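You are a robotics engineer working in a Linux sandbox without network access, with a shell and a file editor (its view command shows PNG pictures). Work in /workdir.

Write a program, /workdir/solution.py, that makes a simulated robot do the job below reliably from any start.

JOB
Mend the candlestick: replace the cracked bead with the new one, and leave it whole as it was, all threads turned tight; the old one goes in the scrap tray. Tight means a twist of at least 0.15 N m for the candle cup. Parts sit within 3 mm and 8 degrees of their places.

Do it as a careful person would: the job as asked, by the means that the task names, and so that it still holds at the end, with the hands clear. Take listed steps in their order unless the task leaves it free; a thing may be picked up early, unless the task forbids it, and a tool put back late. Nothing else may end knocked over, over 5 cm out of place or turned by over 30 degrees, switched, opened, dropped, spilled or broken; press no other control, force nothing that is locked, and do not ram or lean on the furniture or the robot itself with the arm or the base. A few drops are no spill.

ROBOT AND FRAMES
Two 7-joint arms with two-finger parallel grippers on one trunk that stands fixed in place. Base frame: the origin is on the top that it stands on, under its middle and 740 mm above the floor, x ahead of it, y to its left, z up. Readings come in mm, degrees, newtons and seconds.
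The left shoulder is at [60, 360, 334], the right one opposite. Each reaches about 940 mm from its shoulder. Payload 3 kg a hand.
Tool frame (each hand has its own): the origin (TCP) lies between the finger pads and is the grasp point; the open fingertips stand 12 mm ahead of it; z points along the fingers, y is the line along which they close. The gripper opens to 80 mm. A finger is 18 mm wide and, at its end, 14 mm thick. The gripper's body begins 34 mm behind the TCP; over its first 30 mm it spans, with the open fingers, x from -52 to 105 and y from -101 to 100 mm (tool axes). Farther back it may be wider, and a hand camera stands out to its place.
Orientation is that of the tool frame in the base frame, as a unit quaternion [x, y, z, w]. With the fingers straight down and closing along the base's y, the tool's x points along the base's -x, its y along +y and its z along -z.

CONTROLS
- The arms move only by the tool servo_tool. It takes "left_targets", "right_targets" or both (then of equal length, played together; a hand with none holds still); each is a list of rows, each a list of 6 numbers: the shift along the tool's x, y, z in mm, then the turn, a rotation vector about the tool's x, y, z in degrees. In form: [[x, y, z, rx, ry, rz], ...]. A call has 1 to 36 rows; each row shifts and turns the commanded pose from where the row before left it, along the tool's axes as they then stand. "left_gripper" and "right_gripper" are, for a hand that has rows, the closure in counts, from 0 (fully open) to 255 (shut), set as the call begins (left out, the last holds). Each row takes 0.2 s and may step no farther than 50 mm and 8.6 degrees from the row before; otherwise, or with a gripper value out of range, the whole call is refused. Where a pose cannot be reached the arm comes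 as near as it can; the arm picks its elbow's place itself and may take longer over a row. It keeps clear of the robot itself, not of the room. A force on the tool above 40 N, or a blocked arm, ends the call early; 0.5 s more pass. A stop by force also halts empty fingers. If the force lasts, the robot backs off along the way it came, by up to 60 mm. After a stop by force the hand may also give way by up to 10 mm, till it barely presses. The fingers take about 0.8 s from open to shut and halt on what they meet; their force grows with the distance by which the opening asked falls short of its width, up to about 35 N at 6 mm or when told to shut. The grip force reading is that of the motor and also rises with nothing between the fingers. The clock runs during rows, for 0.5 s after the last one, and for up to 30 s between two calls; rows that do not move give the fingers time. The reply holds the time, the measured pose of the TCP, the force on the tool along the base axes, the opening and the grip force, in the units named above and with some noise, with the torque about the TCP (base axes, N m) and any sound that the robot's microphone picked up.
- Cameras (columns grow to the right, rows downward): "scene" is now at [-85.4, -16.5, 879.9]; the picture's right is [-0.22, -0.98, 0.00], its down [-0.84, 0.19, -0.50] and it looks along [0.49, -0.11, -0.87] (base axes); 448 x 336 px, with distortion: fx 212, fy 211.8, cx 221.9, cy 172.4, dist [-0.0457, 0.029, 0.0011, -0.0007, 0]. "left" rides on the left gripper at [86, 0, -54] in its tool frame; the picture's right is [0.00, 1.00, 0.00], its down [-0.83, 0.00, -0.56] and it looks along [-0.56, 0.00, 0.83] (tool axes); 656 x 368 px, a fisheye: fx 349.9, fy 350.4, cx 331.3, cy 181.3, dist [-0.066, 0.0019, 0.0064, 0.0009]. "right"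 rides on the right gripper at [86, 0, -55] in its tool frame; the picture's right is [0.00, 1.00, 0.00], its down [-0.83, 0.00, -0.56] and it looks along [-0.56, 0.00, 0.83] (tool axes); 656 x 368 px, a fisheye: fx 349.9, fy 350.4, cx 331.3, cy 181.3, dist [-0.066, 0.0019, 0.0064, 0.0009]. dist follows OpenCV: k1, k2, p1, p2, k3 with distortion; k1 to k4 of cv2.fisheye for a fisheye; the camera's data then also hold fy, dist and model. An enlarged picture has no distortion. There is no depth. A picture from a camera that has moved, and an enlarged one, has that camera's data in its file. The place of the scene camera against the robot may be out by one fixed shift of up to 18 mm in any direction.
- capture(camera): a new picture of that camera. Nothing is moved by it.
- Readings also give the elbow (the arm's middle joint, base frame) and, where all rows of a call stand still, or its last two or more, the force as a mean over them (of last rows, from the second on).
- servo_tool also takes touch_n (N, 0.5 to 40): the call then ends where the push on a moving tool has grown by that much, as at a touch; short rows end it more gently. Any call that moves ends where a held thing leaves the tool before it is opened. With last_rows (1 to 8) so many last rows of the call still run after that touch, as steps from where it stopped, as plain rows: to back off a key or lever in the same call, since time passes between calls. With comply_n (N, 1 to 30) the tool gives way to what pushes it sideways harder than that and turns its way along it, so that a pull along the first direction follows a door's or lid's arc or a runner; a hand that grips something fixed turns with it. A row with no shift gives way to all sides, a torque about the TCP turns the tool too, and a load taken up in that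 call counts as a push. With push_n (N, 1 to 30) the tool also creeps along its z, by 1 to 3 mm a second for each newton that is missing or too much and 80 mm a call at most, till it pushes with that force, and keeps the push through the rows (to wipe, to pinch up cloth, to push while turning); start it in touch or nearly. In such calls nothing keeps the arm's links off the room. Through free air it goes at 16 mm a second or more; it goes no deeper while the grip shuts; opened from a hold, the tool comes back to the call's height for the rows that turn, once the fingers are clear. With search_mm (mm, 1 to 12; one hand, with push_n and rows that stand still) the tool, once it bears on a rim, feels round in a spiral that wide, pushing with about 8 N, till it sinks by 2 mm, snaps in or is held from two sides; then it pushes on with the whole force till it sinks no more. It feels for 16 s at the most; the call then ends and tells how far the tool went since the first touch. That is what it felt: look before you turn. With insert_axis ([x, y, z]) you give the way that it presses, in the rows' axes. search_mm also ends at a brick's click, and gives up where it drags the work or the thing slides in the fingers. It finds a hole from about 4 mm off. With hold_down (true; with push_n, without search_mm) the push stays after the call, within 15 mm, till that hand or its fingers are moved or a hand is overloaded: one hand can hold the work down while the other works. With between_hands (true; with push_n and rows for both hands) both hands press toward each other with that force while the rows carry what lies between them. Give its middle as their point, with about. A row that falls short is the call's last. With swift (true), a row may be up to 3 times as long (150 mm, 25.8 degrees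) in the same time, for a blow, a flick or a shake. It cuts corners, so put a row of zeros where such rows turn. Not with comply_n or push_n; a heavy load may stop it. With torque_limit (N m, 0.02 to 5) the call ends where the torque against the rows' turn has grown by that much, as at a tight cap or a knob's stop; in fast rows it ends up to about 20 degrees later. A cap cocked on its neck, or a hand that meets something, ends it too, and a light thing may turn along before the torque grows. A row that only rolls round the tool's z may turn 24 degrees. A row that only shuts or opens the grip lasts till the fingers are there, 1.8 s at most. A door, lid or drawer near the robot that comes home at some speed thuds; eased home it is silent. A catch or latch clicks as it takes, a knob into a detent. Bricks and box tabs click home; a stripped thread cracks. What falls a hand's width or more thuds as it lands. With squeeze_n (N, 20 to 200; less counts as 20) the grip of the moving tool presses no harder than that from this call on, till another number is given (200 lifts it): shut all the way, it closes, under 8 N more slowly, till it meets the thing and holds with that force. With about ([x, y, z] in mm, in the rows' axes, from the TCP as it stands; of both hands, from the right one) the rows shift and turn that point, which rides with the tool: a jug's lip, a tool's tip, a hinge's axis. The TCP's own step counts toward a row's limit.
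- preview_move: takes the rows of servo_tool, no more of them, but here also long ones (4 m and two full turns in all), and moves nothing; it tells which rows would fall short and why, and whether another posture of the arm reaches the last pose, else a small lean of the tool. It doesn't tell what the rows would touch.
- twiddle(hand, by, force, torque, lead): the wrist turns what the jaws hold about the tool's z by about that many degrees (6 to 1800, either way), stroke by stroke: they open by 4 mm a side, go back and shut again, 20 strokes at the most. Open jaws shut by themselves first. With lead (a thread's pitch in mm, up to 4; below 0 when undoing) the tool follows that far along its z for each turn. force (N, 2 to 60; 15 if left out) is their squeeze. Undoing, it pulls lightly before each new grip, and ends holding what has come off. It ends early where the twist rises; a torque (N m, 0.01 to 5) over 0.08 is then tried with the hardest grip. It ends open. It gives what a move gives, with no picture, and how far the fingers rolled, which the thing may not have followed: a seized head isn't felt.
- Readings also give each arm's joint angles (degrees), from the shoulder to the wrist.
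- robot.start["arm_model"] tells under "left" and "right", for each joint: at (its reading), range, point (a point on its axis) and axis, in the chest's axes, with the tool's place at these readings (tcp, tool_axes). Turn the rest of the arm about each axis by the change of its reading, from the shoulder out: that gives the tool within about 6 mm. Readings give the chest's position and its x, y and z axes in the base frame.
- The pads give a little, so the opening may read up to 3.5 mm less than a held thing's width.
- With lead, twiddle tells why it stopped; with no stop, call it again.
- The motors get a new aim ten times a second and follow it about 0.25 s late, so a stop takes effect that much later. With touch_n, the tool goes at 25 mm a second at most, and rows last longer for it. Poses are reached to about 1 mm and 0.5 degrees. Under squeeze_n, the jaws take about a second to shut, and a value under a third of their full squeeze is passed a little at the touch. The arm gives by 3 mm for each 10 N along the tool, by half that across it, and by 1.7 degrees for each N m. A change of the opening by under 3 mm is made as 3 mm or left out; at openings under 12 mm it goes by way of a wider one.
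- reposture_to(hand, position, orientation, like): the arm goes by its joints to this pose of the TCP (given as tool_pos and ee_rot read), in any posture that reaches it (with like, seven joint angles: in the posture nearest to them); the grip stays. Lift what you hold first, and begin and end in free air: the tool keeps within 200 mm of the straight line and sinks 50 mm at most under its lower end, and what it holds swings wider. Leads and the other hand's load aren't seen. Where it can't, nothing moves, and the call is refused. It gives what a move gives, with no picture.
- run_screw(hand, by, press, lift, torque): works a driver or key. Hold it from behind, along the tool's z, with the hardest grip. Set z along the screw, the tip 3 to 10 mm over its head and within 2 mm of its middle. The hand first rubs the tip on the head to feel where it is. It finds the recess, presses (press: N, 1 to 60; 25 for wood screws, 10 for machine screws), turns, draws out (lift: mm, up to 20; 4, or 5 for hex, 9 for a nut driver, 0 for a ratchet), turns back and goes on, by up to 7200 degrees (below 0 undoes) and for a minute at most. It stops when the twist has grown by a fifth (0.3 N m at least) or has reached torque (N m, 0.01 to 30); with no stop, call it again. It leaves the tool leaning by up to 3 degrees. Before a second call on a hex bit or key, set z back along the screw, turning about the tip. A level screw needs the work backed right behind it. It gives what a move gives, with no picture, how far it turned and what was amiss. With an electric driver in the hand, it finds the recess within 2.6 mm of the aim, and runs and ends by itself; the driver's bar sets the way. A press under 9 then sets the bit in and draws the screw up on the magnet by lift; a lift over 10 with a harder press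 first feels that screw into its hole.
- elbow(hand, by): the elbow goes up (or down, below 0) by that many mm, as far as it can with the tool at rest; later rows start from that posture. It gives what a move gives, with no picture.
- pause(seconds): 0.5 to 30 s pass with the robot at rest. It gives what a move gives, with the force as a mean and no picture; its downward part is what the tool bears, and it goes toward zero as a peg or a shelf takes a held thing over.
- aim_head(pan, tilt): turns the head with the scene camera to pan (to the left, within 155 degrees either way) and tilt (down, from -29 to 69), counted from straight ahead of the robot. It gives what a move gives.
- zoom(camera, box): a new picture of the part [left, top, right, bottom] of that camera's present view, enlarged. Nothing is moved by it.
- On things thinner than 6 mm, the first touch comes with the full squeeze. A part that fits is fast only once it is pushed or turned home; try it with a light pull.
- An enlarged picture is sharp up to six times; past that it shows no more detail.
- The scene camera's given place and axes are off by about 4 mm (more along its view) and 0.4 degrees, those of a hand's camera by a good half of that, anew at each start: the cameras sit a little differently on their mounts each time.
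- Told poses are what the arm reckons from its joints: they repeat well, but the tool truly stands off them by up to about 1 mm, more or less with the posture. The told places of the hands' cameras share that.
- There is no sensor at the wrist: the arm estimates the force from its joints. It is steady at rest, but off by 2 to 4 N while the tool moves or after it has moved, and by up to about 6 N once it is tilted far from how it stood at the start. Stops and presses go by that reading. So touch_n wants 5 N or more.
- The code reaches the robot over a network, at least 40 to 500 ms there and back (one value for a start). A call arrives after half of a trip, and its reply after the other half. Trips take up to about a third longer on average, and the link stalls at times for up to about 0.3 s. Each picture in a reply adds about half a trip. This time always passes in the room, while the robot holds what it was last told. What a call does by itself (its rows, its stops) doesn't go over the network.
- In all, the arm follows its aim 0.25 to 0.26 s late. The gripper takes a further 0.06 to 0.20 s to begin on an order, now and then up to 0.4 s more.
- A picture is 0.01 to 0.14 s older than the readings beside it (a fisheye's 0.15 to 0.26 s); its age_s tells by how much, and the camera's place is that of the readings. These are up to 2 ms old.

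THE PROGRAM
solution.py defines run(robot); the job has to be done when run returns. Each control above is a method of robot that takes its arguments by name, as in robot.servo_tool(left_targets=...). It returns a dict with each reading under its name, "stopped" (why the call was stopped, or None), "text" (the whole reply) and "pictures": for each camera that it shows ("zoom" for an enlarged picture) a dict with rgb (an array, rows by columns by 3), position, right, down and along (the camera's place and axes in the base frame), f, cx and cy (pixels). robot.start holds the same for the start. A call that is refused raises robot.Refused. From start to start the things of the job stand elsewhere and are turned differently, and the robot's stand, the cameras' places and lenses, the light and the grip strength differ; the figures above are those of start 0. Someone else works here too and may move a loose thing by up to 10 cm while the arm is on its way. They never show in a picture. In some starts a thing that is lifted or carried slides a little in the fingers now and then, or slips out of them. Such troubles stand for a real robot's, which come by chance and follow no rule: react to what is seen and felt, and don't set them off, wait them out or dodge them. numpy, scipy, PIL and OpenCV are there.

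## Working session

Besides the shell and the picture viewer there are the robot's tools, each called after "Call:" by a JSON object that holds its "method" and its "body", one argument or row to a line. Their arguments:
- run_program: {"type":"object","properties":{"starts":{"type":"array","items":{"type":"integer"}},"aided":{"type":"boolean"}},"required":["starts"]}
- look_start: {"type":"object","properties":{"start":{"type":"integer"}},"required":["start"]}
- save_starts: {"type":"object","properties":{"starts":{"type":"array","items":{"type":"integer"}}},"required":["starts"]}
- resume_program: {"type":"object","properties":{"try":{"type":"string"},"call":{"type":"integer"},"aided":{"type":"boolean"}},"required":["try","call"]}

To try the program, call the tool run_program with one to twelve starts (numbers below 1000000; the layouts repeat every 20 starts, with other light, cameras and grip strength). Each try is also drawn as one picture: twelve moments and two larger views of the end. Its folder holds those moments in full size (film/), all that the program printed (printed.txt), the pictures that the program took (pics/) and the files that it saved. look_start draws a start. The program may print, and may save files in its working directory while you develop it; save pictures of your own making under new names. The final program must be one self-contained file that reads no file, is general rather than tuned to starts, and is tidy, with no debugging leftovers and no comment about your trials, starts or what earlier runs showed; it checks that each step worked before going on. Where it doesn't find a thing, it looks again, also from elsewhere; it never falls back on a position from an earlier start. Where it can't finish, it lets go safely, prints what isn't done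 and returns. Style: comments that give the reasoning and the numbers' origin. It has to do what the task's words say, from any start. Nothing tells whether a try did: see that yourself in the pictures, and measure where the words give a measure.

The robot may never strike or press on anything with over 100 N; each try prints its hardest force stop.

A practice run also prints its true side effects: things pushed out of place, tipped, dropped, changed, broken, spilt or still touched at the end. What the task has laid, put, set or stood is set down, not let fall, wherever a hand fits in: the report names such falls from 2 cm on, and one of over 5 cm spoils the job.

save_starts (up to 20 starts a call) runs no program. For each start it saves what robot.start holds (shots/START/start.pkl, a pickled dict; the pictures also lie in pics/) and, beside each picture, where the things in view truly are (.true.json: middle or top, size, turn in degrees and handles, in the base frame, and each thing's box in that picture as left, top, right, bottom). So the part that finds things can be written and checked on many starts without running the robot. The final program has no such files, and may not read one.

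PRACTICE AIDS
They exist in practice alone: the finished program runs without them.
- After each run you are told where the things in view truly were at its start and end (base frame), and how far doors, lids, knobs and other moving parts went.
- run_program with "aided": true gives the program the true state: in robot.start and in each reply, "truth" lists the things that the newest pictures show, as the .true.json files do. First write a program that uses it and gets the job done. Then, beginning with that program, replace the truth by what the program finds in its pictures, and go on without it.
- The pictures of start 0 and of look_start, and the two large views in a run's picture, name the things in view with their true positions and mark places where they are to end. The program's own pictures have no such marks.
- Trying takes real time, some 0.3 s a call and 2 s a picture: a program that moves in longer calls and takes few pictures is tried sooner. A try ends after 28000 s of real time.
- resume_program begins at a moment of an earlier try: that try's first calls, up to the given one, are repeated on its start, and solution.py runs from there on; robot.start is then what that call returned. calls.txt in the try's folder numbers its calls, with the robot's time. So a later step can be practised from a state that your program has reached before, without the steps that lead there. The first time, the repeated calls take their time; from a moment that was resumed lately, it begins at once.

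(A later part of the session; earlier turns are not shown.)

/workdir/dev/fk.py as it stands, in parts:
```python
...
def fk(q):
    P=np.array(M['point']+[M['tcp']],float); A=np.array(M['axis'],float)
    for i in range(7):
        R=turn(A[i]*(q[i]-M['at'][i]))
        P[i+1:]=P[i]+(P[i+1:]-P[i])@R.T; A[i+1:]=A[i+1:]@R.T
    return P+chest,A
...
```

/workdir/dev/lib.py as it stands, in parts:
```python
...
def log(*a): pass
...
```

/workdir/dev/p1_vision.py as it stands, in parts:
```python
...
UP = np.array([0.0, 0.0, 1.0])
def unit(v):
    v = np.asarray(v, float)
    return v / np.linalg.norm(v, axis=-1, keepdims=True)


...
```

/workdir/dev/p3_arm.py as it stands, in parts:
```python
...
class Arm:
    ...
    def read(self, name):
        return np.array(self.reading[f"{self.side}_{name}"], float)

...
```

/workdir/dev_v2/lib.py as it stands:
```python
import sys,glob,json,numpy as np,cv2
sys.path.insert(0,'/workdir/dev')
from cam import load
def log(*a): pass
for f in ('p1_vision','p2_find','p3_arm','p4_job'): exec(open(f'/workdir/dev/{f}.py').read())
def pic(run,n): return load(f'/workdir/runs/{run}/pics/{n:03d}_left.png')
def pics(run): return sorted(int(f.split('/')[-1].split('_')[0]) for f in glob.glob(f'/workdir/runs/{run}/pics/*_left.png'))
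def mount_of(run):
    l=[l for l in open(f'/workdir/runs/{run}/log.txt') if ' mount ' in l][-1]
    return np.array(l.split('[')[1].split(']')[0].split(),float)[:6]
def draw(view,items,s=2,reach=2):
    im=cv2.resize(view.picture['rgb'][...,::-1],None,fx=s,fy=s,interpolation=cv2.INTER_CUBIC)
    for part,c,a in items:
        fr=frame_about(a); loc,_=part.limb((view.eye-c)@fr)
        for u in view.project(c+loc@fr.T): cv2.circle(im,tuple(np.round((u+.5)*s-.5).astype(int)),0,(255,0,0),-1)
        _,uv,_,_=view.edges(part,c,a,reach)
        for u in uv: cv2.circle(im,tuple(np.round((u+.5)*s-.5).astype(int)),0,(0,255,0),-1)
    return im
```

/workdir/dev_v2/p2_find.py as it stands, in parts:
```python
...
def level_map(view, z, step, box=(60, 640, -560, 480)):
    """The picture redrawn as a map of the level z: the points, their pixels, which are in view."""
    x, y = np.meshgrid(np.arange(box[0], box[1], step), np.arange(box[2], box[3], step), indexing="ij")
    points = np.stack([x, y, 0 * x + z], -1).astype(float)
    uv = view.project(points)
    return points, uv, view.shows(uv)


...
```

View /workdir/pics/a.png

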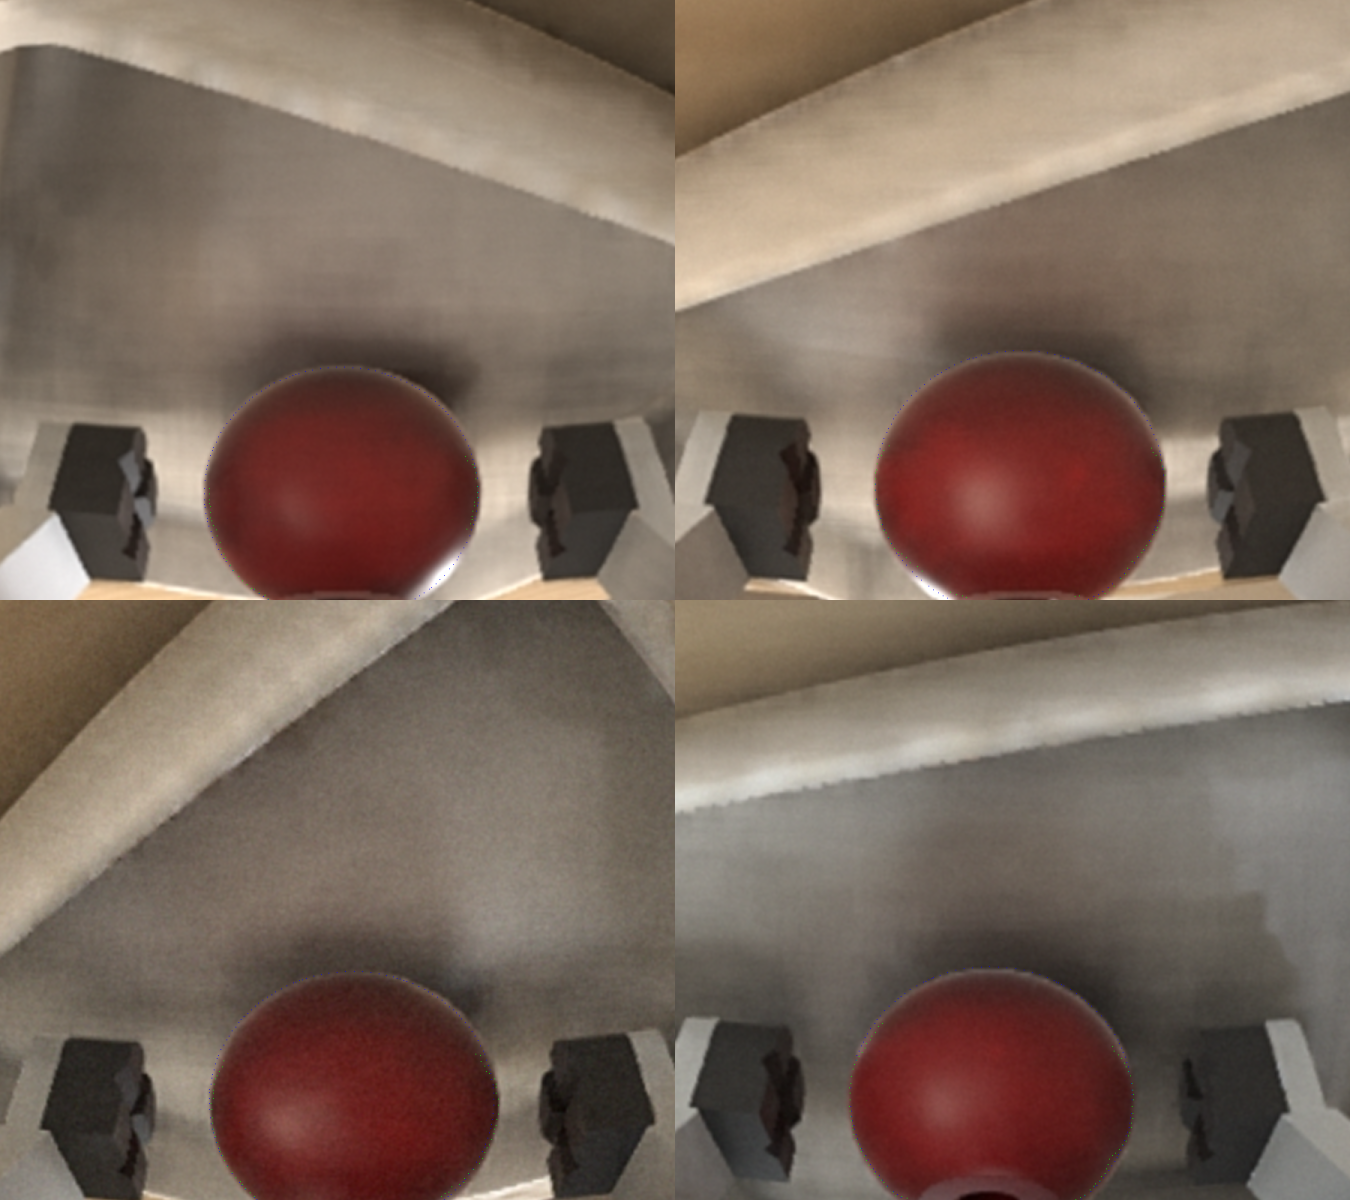

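```bash
cd /workdir/runs/016_start6; grep -v "veto\| step \| stroke " log.txt | awk '$1>=138 && $1<=330' | sed 's/ F\[[^]]*\]y[-0-9]*//' | cut -c1-250; cat printed.txt
```

```text
139 175.5 plan [329.80 -109.98 195.00] 47.98 90.00 -0.00 [40.20 10.40 20.20 128.10 -5.80 42.30 94.60] || C[269,70,19]y141 Y[330,-109,12]y143 K[207,-53,90]y117 N[237,-235,20]y108
141 176.6 sight yellow bead [329.45 -109.82 11.98] [0.00 0.00 1.00] 1.00 || C[269,70,19]y141 Y[330,-109,12]y143 K[207,-53,90]y117 N[237,-235,20]y108
142 176.6 plan [206.51 -53.01 195.00] 31.99 90.00 -0.00 [39.90 10.60 20.30 127.80 -5.20 42.60 93.40] || C[269,70,19]y141 Y[330,-109,12]y143 K[207,-53,90]y117 N[237,-235,20]y108
145 178.8 plan [206.61 -53.05 90.00] 47.99 90.00 -50.00 [44.50 -6.40 26.60 148.40 4.40 37.20 87.00] || C[269,70,19]y141 Y[330,-109,12]y143 K[207,-53,90]y117 N[237,-235,20]y108
152 189.3 clasp 37.10 || C[269,70,19]y141 Y[330,-109,12]y143 K[206,-52,90]y117t1 N[237,-235,20]y108
153 191.1 !! servo_tool [stopped in row 4 (left hand): the held thing left the tool; the commanded pose is now the measured one] [40.10 14.40 14.70 138.70 54.00 59.10 32.30] || C[269,70,19]y141 Y[330,-109,12]y143 K[205,-52,92]y122 N[237,-235,20]y108
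153 191.1 SETBACK Setback('the cracked bead slipped from the fingers') || C[269,70,19]y141 Y[330,-109,12]y143 K[205,-52,92]y122 N[237,-235,20]y108
157 196.9 plan [206.37 -52.86 195.00] 30.20 45.00 -0.00 [39.00 4.30 14.70 139.50 51.80 66.40 38.60] || C[269,70,19]y141 Y[330,-109,12]y143 K[205,-53,90]y114 N[237,-235,20]y108
159 199.6 on_rod cracked bead [0.71 -0.37 87.98] 0.69 || C[269,70,19]y141 Y[330,-109,12]y143 K[205,-53,90]y114 N[237,-235,20]y108
160 199.6 plan [204.14 -52.39 195.00] 32.00 45.00 -0.00 [47.20 -6.10 23.70 148.00 3.80 37.60 42.10] || C[269,70,19]y141 Y[330,-109,12]y143 K[205,-53,90]y114 N[237,-235,20]y108
163 201.0 plan [204.48 -52.90 90.00] 48.00 45.00 -50.00 [47.30 -6.30 23.80 148.30 4.00 37.60 42.20] || C[269,70,19]y141 Y[330,-109,12]y143 K[205,-53,90]y114 N[237,-235,20]y108
170 212.1 clasp 37.10 || C[269,70,19]y141 Y[330,-109,12]y143 K[205,-52,90]y114 N[237,-235,20]y108
172 214.7 held cracked bead [[0.41 -0.40 4.15] [43.95 0.22] 0.50] [[-2.03 -0.45 5.30] [43.95 0.22] 0.79] || C[269,70,19]y141 Y[330,-109,12]y143 K[206,-53,178]y114 N[237,-235,20]y108
174 216.0 plan [228.00 228.00 260.00] 42.94 15.00 -34.00 [40.80 18.90 19.20 118.40 20.50 87.20 26.50] || C[269,70,19]y141 Y[330,-109,12]y143 K[205,-53,193]y114 N[237,-235,20]y108
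177 219.1 plan [224.00 228.00 20.00] 39.07 15.00 -35.00 [29.20 -33.40 3.90 160.10 7.00 86.80 6.10] || C[269,70,19]y141 Y[330,-109,12]y143 K[225,229,256]y115t21 N[237,-235,20]y108
179 221.7 held cracked bead [[-2.03 -0.50 5.15] [43.94 0.22] 0.79] [[-1.44 -0.48 4.74] [43.94 0.22] 0.81] || C[269,70,19]y141 Y[330,-109,12]y143 K[223,229,70]y115t20 N[237,-235,20]y108
180 224.6 lowered [0.11 -0.13 4.68] [2.00 1.40 0.00] || C[269,70,19]y141 Y[330,-109,12]y143 K[223,229,29]y115t20 N[237,-235,20]y108
181 227.1 lowered [-0.29 0.17 -2.52] [1.80 0.50 0.80] || C[269,70,19]y141 Y[330,-109,12]y143 K[223,229,22]y115t19 N[237,-235,20]y108
184 230.1 plan [223.71 228.17 260.00] 43.42 15.00 -34.00 [28.10 -24.20 6.00 164.20 7.90 74.90 4.60] || C[269,70,19]y141 Y[330,-109,12]y143 K[231,225,20]y116 N[237,-235,20]y108
186 231.4 sight cracked bead [230.57 225.16 19.97] [0.00 0.00 1.00] 0.83 || C[269,70,19]y141 Y[330,-109,12]y143 K[231,225,20]y116 N[237,-235,20]y108
187 231.4 plan [241.83 -224.84 195.00] 48.00 15.00 -0.00 [28.10 -34.30 5.50 160.40 7.50 87.50 5.40] || C[269,70,19]y141 Y[330,-109,12]y143 K[231,225,20]y116 N[237,-235,20]y108
189 235.2 sight new bead [236.66 -235.73 19.92] [0.00 0.00 1.00] 1.00 || C[269,70,19]y141 Y[330,-109,12]y143 K[231,225,20]y116 N[237,-235,20]y108
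190 235.2 plan [236.66 -235.73 19.92] 45.61 75.00 -0.00 [48.10 22.60 26.20 112.00 -12.90 48.50 23.70] || C[269,70,19]y141 Y[330,-109,12]y143 K[231,225,20]y116 N[237,-235,20]y108
192 238.7 pick new bead [236.85 -235.61 19.25] [0.00 0.00 1.00] 0.99 || C[269,70,19]y141 Y[330,-109,12]y143 K[231,225,20]y116 N[237,-235,20]y108
194 242.7 pick new bead [236.87 -235.74 19.65] [0.00 0.00 1.00] 0.65 || C[269,70,19]y141 Y[330,-109,12]y143 K[231,225,20]y116 N[237,-235,20]y108
198 247.3 clasp 35.90 || C[269,70,19]y141 Y[330,-109,12]y143 K[231,225,20]y116 N[235,-235,21]y112t1
199 247.3 plan [204.02 -53.14 195.00] 31.99 75.00 -0.00 [61.40 41.00 11.90 109.10 -15.20 31.30 84.70] || C[269,70,19]y141 Y[330,-109,12]y143 K[231,225,20]y116 N[235,-235,21]y112t1
201 251.0 held new bead [[-0.53 -0.16 6.56] [-0.12 -0.11] 0.63] [[1.83 -0.49 4.23] [-0.12 -0.11] 0.91] || C[269,70,19]y141 Y[330,-109,12]y143 K[231,225,20]y116 N[202,-52,190]y116t3
202 251.0 plan [204.64 -52.91 100.00] 48.00 75.00 0.12 [53.00 -6.10 18.10 148.40 3.10 37.50 72.70] || C[269,70,19]y141 Y[330,-109,12]y143 K[231,225,20]y116 N[202,-52,190]y116t3
204 252.6 held new bead [[1.83 -0.51 4.22] [-0.11 -0.11] 0.91] [[1.88 -0.52 4.17] [-0.11 -0.11] 0.91] || C[269,70,19]y141 Y[330,-109,12]y143 K[231,225,20]y116 N[205,-53,162]y116t3
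208 260.6 thread [-0.08 -0.55 104.19] 103.29 None || C[269,70,19]y141 Y[330,-109,12]y143 K[231,225,20]y116 N[205,-53,104]y117t3
211 262.0 plan [205.25 -52.74 195.00] 32.00 75.00 -0.00 [52.60 7.90 16.80 149.50 -6.90 22.80 80.20] || C[269,70,19]y141 Y[330,-109,12]y143 K[231,225,20]y116 N[205,-53,90]y118
213 263.6 on_rod new bead [0.46 -0.92 89.13] 0.95 || C[269,70,19]y141 Y[330,-109,12]y143 K[231,225,20]y116 N[205,-53,90]y118
214 263.6 plan [329.45 -109.82 195.00] 47.99 75.00 -0.00 [51.80 -6.00 19.00 148.30 3.20 37.50 72.30] || C[269,70,19]y141 Y[330,-109,12]y143 K[231,225,20]y116 N[205,-53,90]y118
216 265.5 sight yellow bead [329.49 -110.15 11.98] [0.00 0.00 1.00] 1.00 || C[269,70,19]y141 Y[330,-109,12]y143 K[231,225,20]y116 N[205,-53,90]y118
217 265.5 plan [329.49 -110.15 11.98] 47.99 75.00 -0.00 [46.00 10.30 14.20 127.90 -3.60 42.50 77.60] || C[269,70,19]y141 Y[330,-109,12]y143 K[231,225,20]y116 N[205,-53,90]y118
219 267.5 pick yellow bead [329.66 -109.71 11.76] [0.00 0.00 1.00] 1.00 || C[269,70,19]y141 Y[330,-109,12]y143 K[231,225,20]y116 N[205,-53,90]y118
221 271.5 pick yellow bead [329.57 -109.76 12.10] [0.00 0.00 1.00] 0.72 || C[269,70,19]y141 Y[330,-109,12]y143 K[231,225,20]y116 N[205,-53,90]y118
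225 276.0 clasp 33.90 || C[269,70,19]y141 Y[330,-109,12]y143t1 K[231,225,20]y116 N[205,-53,90]y118
226 276.0 plan [204.42 -52.59 195.00] 32.00 75.00 -0.00 [52.60 33.60 6.30 126.10 -9.80 21.00 82.10] || C[269,70,19]y141 Y[330,-109,12]y143t1 K[231,225,20]y116 N[205,-53,90]y118
228 279.4 held yellow bead [[0.86 -0.60 1.53] [0.09 0.24] 0.88] [[0.55 -0.50 1.79] [-0.30 -0.62] 0.89] || C[269,70,19]y141 Y[204,-52,192]y132t1 K[231,225,20]y116 N[205,-53,90]y118
229 279.4 plan [204.57 -52.82 128.00] 47.98 75.00 -0.09 [53.50 -6.00 17.50 148.50 2.80 37.20 72.60] || C[269,70,19]y141 Y[204,-52,192]y132t1 K[231,225,20]y116 N[205,-53,90]y118
231 281.0 held yellow bead [[0.85 -0.59 1.56] [0.09 0.25] 0.91] [[0.49 -0.51 1.89] [-0.41 -0.65] 0.95] || C[269,70,19]y141 Y[205,-52,158]y132t1 K[231,225,20]y116 N[205,-53,90]y118
235 288.2 thread [-0.01 -0.24 118.15] 118.00 stopped in row 16 (left hand): the force on the tool changed by as muc || C[269,70,19]y141 Y[205,-52,118]y132 K[231,225,20]y116 N[205,-53,90]y118
238 289.4 plan [205.13 -52.58 195.00] 31.99 75.00 -0.00 [52.60 6.00 17.20 149.20 -3.60 25.60 77.30] || C[269,70,19]y141 Y[205,-52,118]y132 K[231,225,20]y116 N[205,-53,90]y118
240 290.7 on_rod yellow bead [0.13 0.31 117.62] 0.94 || C[269,70,19]y141 Y[205,-52,118]y132 K[231,225,20]y116 N[205,-53,90]y118
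241 290.7 plan [268.57 69.49 195.00] 48.00 75.00 -0.00 [52.50 -6.30 18.50 148.50 3.10 37.40 72.90] || C[269,70,19]y141 Y[205,-52,118]y132 K[231,225,20]y116 N[205,-53,90]y118
243 292.7 sight cup [268.44 69.90 18.98] [0.00 0.00 1.00] 0.96 || C[269,70,19]y141 Y[205,-52,118]y132 K[231,225,20]y116 N[205,-53,90]y118
244 292.7 plan [268.44 69.90 18.98] 48.00 75.00 -0.00 [44.70 -19.90 10.70 162.50 6.10 36.90 70.60] || C[269,70,19]y141 Y[205,-52,118]y132 K[231,225,20]y116 N[205,-53,90]y118
246 294.9 pick cup [268.64 69.90 18.90] [0.00 0.00 1.00] 1.00 || C[269,70,19]y141 Y[205,-52,118]y132 K[231,225,20]y116 N[205,-53,90]y118
248 298.7 pick cup [268.55 69.79 19.28] [0.00 0.00 1.00] 1.00 || C[269,70,19]y141 Y[205,-52,118]y132 K[231,225,20]y116 N[205,-53,90]y118
252 303.8 clasp 27.30 || C[269,71,19]y141 Y[205,-52,118]y132 K[231,225,20]y116 N[205,-53,90]y118
253 303.8 plan [204.92 -52.98 195.00] 31.99 75.00 -0.00 [46.10 15.60 4.20 160.90 -15.00 3.60 85.50] || C[269,71,19]y141 Y[205,-52,118]y132 K[231,225,20]y116 N[205,-53,90]y118
254 305.5 !! servo_tool [stopped in row 5 (left hand): the held thing left the tool; the commanded pose is now the measured one] [38.80 -13.50 17.40 163.90 8.60 29.20 68.50] || C[272,123,19]y-174t109 Y[205,-52,118]y132 K[231,225,20]y116 N[205,-53,90]
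254 305.5 SETBACK Setback('the cup slipped from the fingers') || C[272,123,19]y-174t109 Y[205,-52,118]y132 K[231,225,20]y116 N[205,-53,90]y118
258 310.8 plan [204.92 -52.98 195.00] 30.21 30.00 -0.00 [39.40 -20.50 16.60 162.70 9.80 37.40 67.60] || C[272,123,19]y-174t109 Y[205,-52,118]y132 K[231,225,20]y116 N[205,-53,90]y118
260 313.3 on_rod yellow bead [0.49 0.74 117.79] 0.90 || C[272,123,19]y-174t109 Y[205,-52,118]y132 K[231,225,20]y116 N[205,-53,90]y118
261 313.3 plan [267.45 70.55 195.00] 47.99 30.00 -0.00 [50.70 -5.90 20.20 148.20 3.60 37.50 27.30] || C[272,123,19]y-174t109 Y[205,-52,118]y132 K[231,225,20]y116 N[205,-53,90]y118
263 315.3 sight cup [272.06 123.76 18.88] [0.12 0.95 -0.29] 1.00 || C[272,123,19]y-174t109 Y[205,-52,118]y132 K[231,225,20]y116 N[205,-53,90]y118
264 315.3 plan [272.06 123.76 195.00] 34.54 -60.00 -0.00 [43.40 -20.40 12.40 162.90 6.70 37.20 25.20] || C[272,123,19]y-174t109 Y[205,-52,118]y132 K[231,225,20]y116 N[205,-53,90]y118
266 319.0 sight cup [272.36 123.51 18.91] [0.13 0.93 -0.34] 0.76 || C[272,123,19]y-174t109 Y[205,-52,118]y132 K[231,225,20]y116 N[205,-53,90]y118
266 319.0 both [[272.25 123.74 18.79] [0.13 0.94 -0.31] 0.75] || C[272,123,19]y-174t109 Y[205,-52,118]y132 K[231,225,20]y116 N[205,-53,90]y118
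267 319.0 plan [272.36 123.51 195.00] 41.53 -60.00 -0.00 [55.30 -27.90 -8.60 169.30 -6.40 38.50 -55.10] || C[272,123,19]y-174t109 Y[205,-52,118]y132 K[231,225,20]y116 N[205,-53,90]y118
269 321.2 sight cup [272.37 123.49 18.91] [0.13 0.93 -0.34] 0.79 || C[272,123,19]y-174t109 Y[205,-52,118]y132 K[231,225,20]y116 N[205,-53,90]y118
270 321.2 plan [272.37 123.49 195.00] 37.89 -150.00 -0.00 [55.30 -27.60 -8.80 169.20 -6.50 38.20 -55.60] || C[272,123,19]y-174t109 Y[205,-52,118]y132 K[231,225,20]y116 N[205,-53,90]y118
272 325.1 sight cup [272.72 123.31 18.89] [0.14 0.94 -0.30] 0.99 || C[272,123,19]y-174t109 Y[205,-52,118]y132 K[231,225,20]y116 N[205,-53,90]y118
272 325.1 both [[272.51 123.41 18.76] [0.13 0.94 -0.32] 1.00] || C[272,123,19]y-174t109 Y[205,-52,118]y132 K[231,225,20]y116 N[205,-53,90]y118
273 325.1 plan [272.51 123.41 18.76] -39.53 -30.00 -0.00 [70.00 -29.70 -26.70 168.70 -20.10 39.90 -135.80] || C[272,123,19]y-174t109 Y[205,-52,118]y132 K[231,225,20]y116 N[205,-53,90]y118
275 330.8 pick cup [272.37 122.95 18.68] [0.12 0.94 -0.32] 0.70 || C[272,123,19]y-174t109 Y[205,-52,118]y132 K[231,225,20]y116 N[205,-53,90]y118
277 334.9 pick cup [272.32 122.56 19.17] [0.13 0.93 -0.34] 0.95 || C[272,123,19]y-174t109 Y[205,-52,118]y132 K[231,225,20]y116 N[205,-53,90]y118
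281 339.9 clasp 39.00 || C[273,123,19]y-176t108 Y[205,-52,118]y132 K[231,225,20]y116 N[205,-53,90]y118
282 339.9 plan [260.00 70.00 19.00] 45.60 30.00 -45.00 [48.20 14.70 0.60 166.90 2.80 -1.30 -32.10] || C[273,123,19]y-176t108 Y[205,-52,118]y132 K[231,225,20]y116 N[205,-53,90]y118
284 345.1 held cup [[0.09 0.33 7.39] [50.60 18.28] 0.68] [[0.12 0.67 6.85] [50.50 20.95] 0.98] || C[259,72,66]y-147t66 Y[205,-52,118]y132 K[231,225,20]y116 N[205,-53,90]y118
285 347.9 lowered [0.73 0.12 4.74] [1.80 -0.30 -2.00] || C[261,71,26]y-147t67 Y[205,-52,118]y132 K[231,225,20]y116 N[205,-53,90]y118
286 350.1 lowered [1.33 -0.38 -0.56] [2.10 -0.30 -1.50] || C[261,70,21]y-148t65 Y[205,-52,118]y132 K[231,225,20]y116 N[205,-53,90]y118
289 353.2 plan [261.35 69.64 195.00] 47.98 30.00 -0.00 [45.50 5.70 1.20 133.80 15.00 83.70 13.70] || C[262,67,20]y-151t56 Y[205,-52,118]y132 K[231,225,20]y116 N[205,-53,90]y118
291 355.3 sight cup [260.77 67.40 19.87] [-0.56 0.62 0.56] 0.94 || C[262,67,20]y-151t56 Y[205,-52,118]y132 K[231,225,20]y116 N[205,-53,90]y118
292 355.3 plan [260.77 67.40 195.00] 44.07 -60.00 -0.00 [47.10 -20.40 9.40 163.00 5.20 37.30 26.70] || C[262,67,20]y-151t56 Y[205,-52,118]y132 K[231,225,20]y116 N[205,-53,90]y118
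294 359.4 sight cup [261.73 67.53 19.85] [-0.57 0.60 0.56] 0.96 || C[262,67,20]y-151t56 Y[205,-52,118]y132 K[231,225,20]y116 N[205,-53,90]y118
294 359.4 both [[261.30 67.45 19.63] [-0.57 0.61 0.55] 0.96] || C[262,67,20]y-151t56 Y[205,-52,118]y132 K[231,225,20]y116 N[205,-53,90]y118
295 359.4 plan [261.73 67.53 195.00] 47.98 -60.00 -0.00 [62.40 -20.10 -7.80 162.90 -4.30 37.30 -57.50] || C[262,67,20]y-151t56 Y[205,-52,118]y132 K[231,225,20]y116 N[205,-53,90]y118
297 361.8 sight cup [261.44 67.76 19.84] [-0.57 0.61 0.55] 0.98 || C[262,67,20]y-151t56 Y[205,-52,118]y132 K[231,225,20]y116 N[205,-53,90]y118
298 361.8 plan [261.44 67.76 195.00] 44.39 30.00 -0.00 [62.30 -19.80 -7.70 162.70 -4.20 37.20 -57.00] || C[262,67,20]y-151t56 Y[205,-52,118]y132 K[231,225,20]y116 N[205,-53,90]y118
300 365.7 sight cup [260.86 67.40 19.87] [-0.56 0.62 0.55] 0.99 || C[262,67,20]y-151t56 Y[205,-52,118]y132 K[231,225,20]y116 N[205,-53,90]y118
300 365.7 both [[261.15 67.54 19.65] [-0.56 0.61 0.55] 0.99] || C[262,67,20]y-151t56 Y[205,-52,118]y132 K[231,225,20]y116 N[205,-53,90]y118
301 365.7 plan [261.15 67.54 19.65] 23.86 0.00 -0.00 [48.70 -20.10 7.70 163.00 3.80 36.90 27.70] || C[262,67,20]y-151t56 Y[205,-52,118]y132 K[231,225,20]y116 N[205,-53,90]y118
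303 369.4 pick cup [261.34 67.29 18.74] [-0.56 0.61 0.56] 0.99 || C[262,67,20]y-151t56 Y[205,-52,118]y132 K[231,225,20]y116 N[205,-53,90]y118
305 373.5 pick cup [261.34 67.27 19.55] [-0.59 0.63 0.51] 1.00 || C[262,67,20]y-151t56 Y[205,-52,118]y132 K[231,225,20]y116 N[205,-53,90]y118
309 378.3 clasp 41.00 || C[261,67,20]y-150t56 Y[205,-52,118]y132 K[231,225,20]y116 N[205,-53,90]y118
310 378.3 plan [260.00 70.00 19.00] 46.79 30.00 -45.00 [54.40 16.70 0.30 160.80 -3.60 2.90 2.40] || C[261,67,20]y-150t56 Y[205,-52,118]y132 K[231,225,20]y116 N[205,-53,90]y118
312 383.1 held cup [[0.43 -0.96 5.66] [48.82 -7.66] 0.95] [[1.31 -1.04 5.15] [49.08 -7.20] 0.93] || C[259,71,66]y-131t13 Y[205,-52,118]y132 K[231,225,20]y116 N[205,-53,90]y118
313 386.0 lowered [0.80 0.98 4.52] [1.10 0.40 -1.70] || C[261,71,26]y-131t13 Y[205,-52,118]y132 K[231,225,20]y116 N[205,-53,90]y118
314 388.1 lowered [0.90 -0.12 -0.48] [2.50 0.00 -1.90] || C[262,70,21]y-132t12 Y[205,-52,118]y132 K[231,225,20]y116 N[205,-53,90]y118
317 391.2 plan [260.89 69.89 195.00] 47.98 30.00 -0.00 [45.90 5.40 0.80 134.20 14.80 83.60 13.90] || C[267,74,19]y-132 Y[205,-52,118]y132 K[231,225,20]y116 N[205,-53,90]y118
319 393.4 sight cup [266.72 73.58 18.98] [0.00 0.00 1.00] 0.96 || C[267,74,19]y-132 Y[205,-52,118]y132 K[231,225,20]y116 N[205,-53,90]y118
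320 393.4 plan [266.72 73.58 195.00] 48.00 30.00 -0.00 [47.40 -20.60 8.80 163.40 5.80 37.00 25.70] || C[267,74,19]y-132 Y[205,-52,118]y132 K[231,225,20]y116 N[205,-53,90]y118
322 395.1 sight cup [266.44 73.71 18.98] [0.00 0.00 1.00] 0.96 || C[267,74,19]y-132 Y[205,-52,118]y132 K[231,225,20]y116 N[205,-53,90]y118
323 395.1 plan [266.44 73.71 18.98] 48.00 30.00 -0.00 [46.40 -20.20 8.80 163.10 5.00 37.00 26.50] || C[267,74,19]y-132 Y[205,-52,118]y132 K[231,225,20]y116 N[205,-53,90]y118
325 397.4 pick cup [266.65 73.64 19.16] [0.00 0.00 1.00] 0.96 || C[267,74,19]y-132 Y[205,-52,118]y132 K[231,225,20]y116 N[205,-53,90]y118
327 401.2 pick cup [266.80 73.62 19.09] [0.00 0.00 1.00] 0.93 || C[267,74,19]y-132 Y[205,-52,118]y132 K[231,225,20]y116 N[205,-53,90]y118
Setback: the cracked bead slipped from the fingers
Setback: the cup slipped from the fingers
The candlestick is mended.
cpu 16.5
```

```bash
cd /workdir; cat > dev/t_b.py <<'EOF'
exec(open('/workdir/dev/lib.py').read())
from fk import fk
import re
def left_edge(view):
    points, uv, seen = level_map(view, 0, 4, (260, 430, 420, 700))
    return points,uv,seen
sh=np.array([60,360,334.])
rows=[]
for f in sorted(glob.glob('/workdir/runs/01[3-6]_start*/log.txt')):
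    for l in open(f):
        if ' plan ' in l or ' !! ' in l:
            m=re.findall(r'\[([-0-9. ]+)\]',l.split('||')[0])
            q=[np.array(x.split(),float) for x in m if len(x.split())==7]
            if not q: continue
            q=q[0]; P,A=fk(q); back=unit(P[6]-P[7]); v=sh+327*UP-(P[7]+207*back)
            al=v@back; slack=393-np.hypot(al,np.linalg.norm(v-al*back)-88)
            b=np.degrees(np.arctan2(P[7][1]-360,P[7][0]-60))
            rows.append((P[3][1],slack,b,f.split('/')[-2],q,P[7],'blocked' in l,A[3]))
rows.sort(key=lambda r:-r[0])
np.set_printoptions(precision=0,suppress=True,linewidth=200)
seen=set()
for r in rows:
    k=(r[3],round(r[0]/8))
    if k in seen or r[0]<385: continue
    seen.add(k); print(f"y={r[0]:.0f} slack={r[1]:.0f} bear={r[2]:.0f}",r[3],r[4],r[5],'BLOCKED'*r[6],np.round(r[7]*100))
EOF
cd dev; python3 t_b.py
```

```text
y=504 slack=68 bear=-50 016_start16 [  74.  -38.  -29.  172.  -27.   49. -129.] [239. 147. 195.]  [ 74.  61. -30.]
y=496 slack=57 bear=-52 016_start16 [ 81. -36. -36. 170. -30.  44. -94.] [246. 121. 195.] BLOCKED [ 73.  60. -34.]
y=490 slack=66 bear=-47 016_start16 [ 65. -37. -24. 174. -21.  43.  33.] [256. 150. 195.] BLOCKED [ 69.  68. -24.]
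y=460 slack=46 bear=-48 016_start6 [  70.  -30.  -27.  169.  -20.   40. -136.] [273. 124. 195.]  [ 71.  67. -22.]
y=435 slack=55 bear=-32 016_start17 [ 42. -31. -13. 171. -11.  40.  38.] [321. 196. 196.]  [ 52.  85. -11.]
y=430 slack=47 bear=-48 016_start6 [ 55. -28.  -9. 169.  -6.  38. -55.] [271. 124. 195.]  [74. 67. -7.]
y=428 slack=58 bear=-43 016_start7 [ 44. -32.  -2. 172.  -2.  39.  61.] [280. 155. 195.]  [68. 73. -2.]
y=424 slack=62 bear=-43 016_start7 [ 40. -33.   3. 173.   3.  40.  73.] [276. 160. 196.]  [68. 73.  3.]
y=417 slack=67 bear=-49 016_start4 [ 42. -29.  -2. 157.  11.  85.  17.] [216. 179. 261.]  [64. 77. -1.]
y=416 slack=58 bear=-30 016_start11 [ 33. -31.  -4. 172.  -3.  40.  62.] [321. 208. 197.]  [50. 87. -3.]
y=411 slack=35 bear=-42 016_start12 [ 50. -24. -10. 166.  -6.  38.  79.] [309. 135. 195.]  [66. 75. -7.]
y=407 slack=83 bear=-38 016_start6 [ 29. -33.   4. 160.   7.  87.   6.] [227. 228. 259.]  [54. 84.  4.]
y=402 slack=39 bear=-46 016_start9 [ 46. -25.   0. 167.   0.  37.  60.] [288. 120. 195.]  [73. 69.  0.]
y=402 slack=40 bear=-30 016_start17 [ 35. -26.  -5. 168.  -4.  37.  47.] [339. 196. 191.]  [50. 86. -4.]
y=402 slack=29 bear=-44 016_start12 [ 52. -22.  -8. 165.  -5.  38.  79.] [305. 120. 195.]  [69. 72. -5.]
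y=399 slack=63 bear=-48 016_start4 [ 40. -30.  17. 157.  -6.  83. -23.] [223. 180. 260.]  [81. 57. 14.]
y=396 slack=2 bear=-30 016_start11 [ 40. -16. -24. 158.  21.  64.  34.] [320. 209. 195.]  [ 29.  95. -11.]
y=395 slack=23 bear=-29 016_start19 [ 38. -21. -11. 163.  -6.  37.  49.] [368. 192. 194.]  [47. 88. -7.]
y=394 slack=30 bear=-45 016_start9 [ 47. -22.  -2. 165.  -1.  37.  61.] [304. 119. 196.]  [70. 71. -2.]
y=394 slack=22 bear=-55 016_start6 [ 62. -20.  -8. 163.  -4.  37. -58.] [261.  69. 195.]  [82. 57. -5.]
y=391 slack=2 bear=-43 016_start7 [ 50. -16. -22. 158.  22.  64.  34.] [280. 156. 195.]  [ 49.  87. -10.]
y=389 slack=51 bear=-28 016_start11 [ 25. -29.   4. 170.   3.  38.  88.] [334. 212. 195.]  [48. 88.  4.]
y=385 slack=28 bear=-26 016_start19 [ 30. -22.  -4. 164.  -3.  37.  77.] [370. 208. 195.]  [44. 90. -3.]
y=385 slack=80 bear=-38 016_start6 [ 25. -34.  18. 160.   1.  86. -16.] [229. 226. 260.]  [64. 75. 18.]
```

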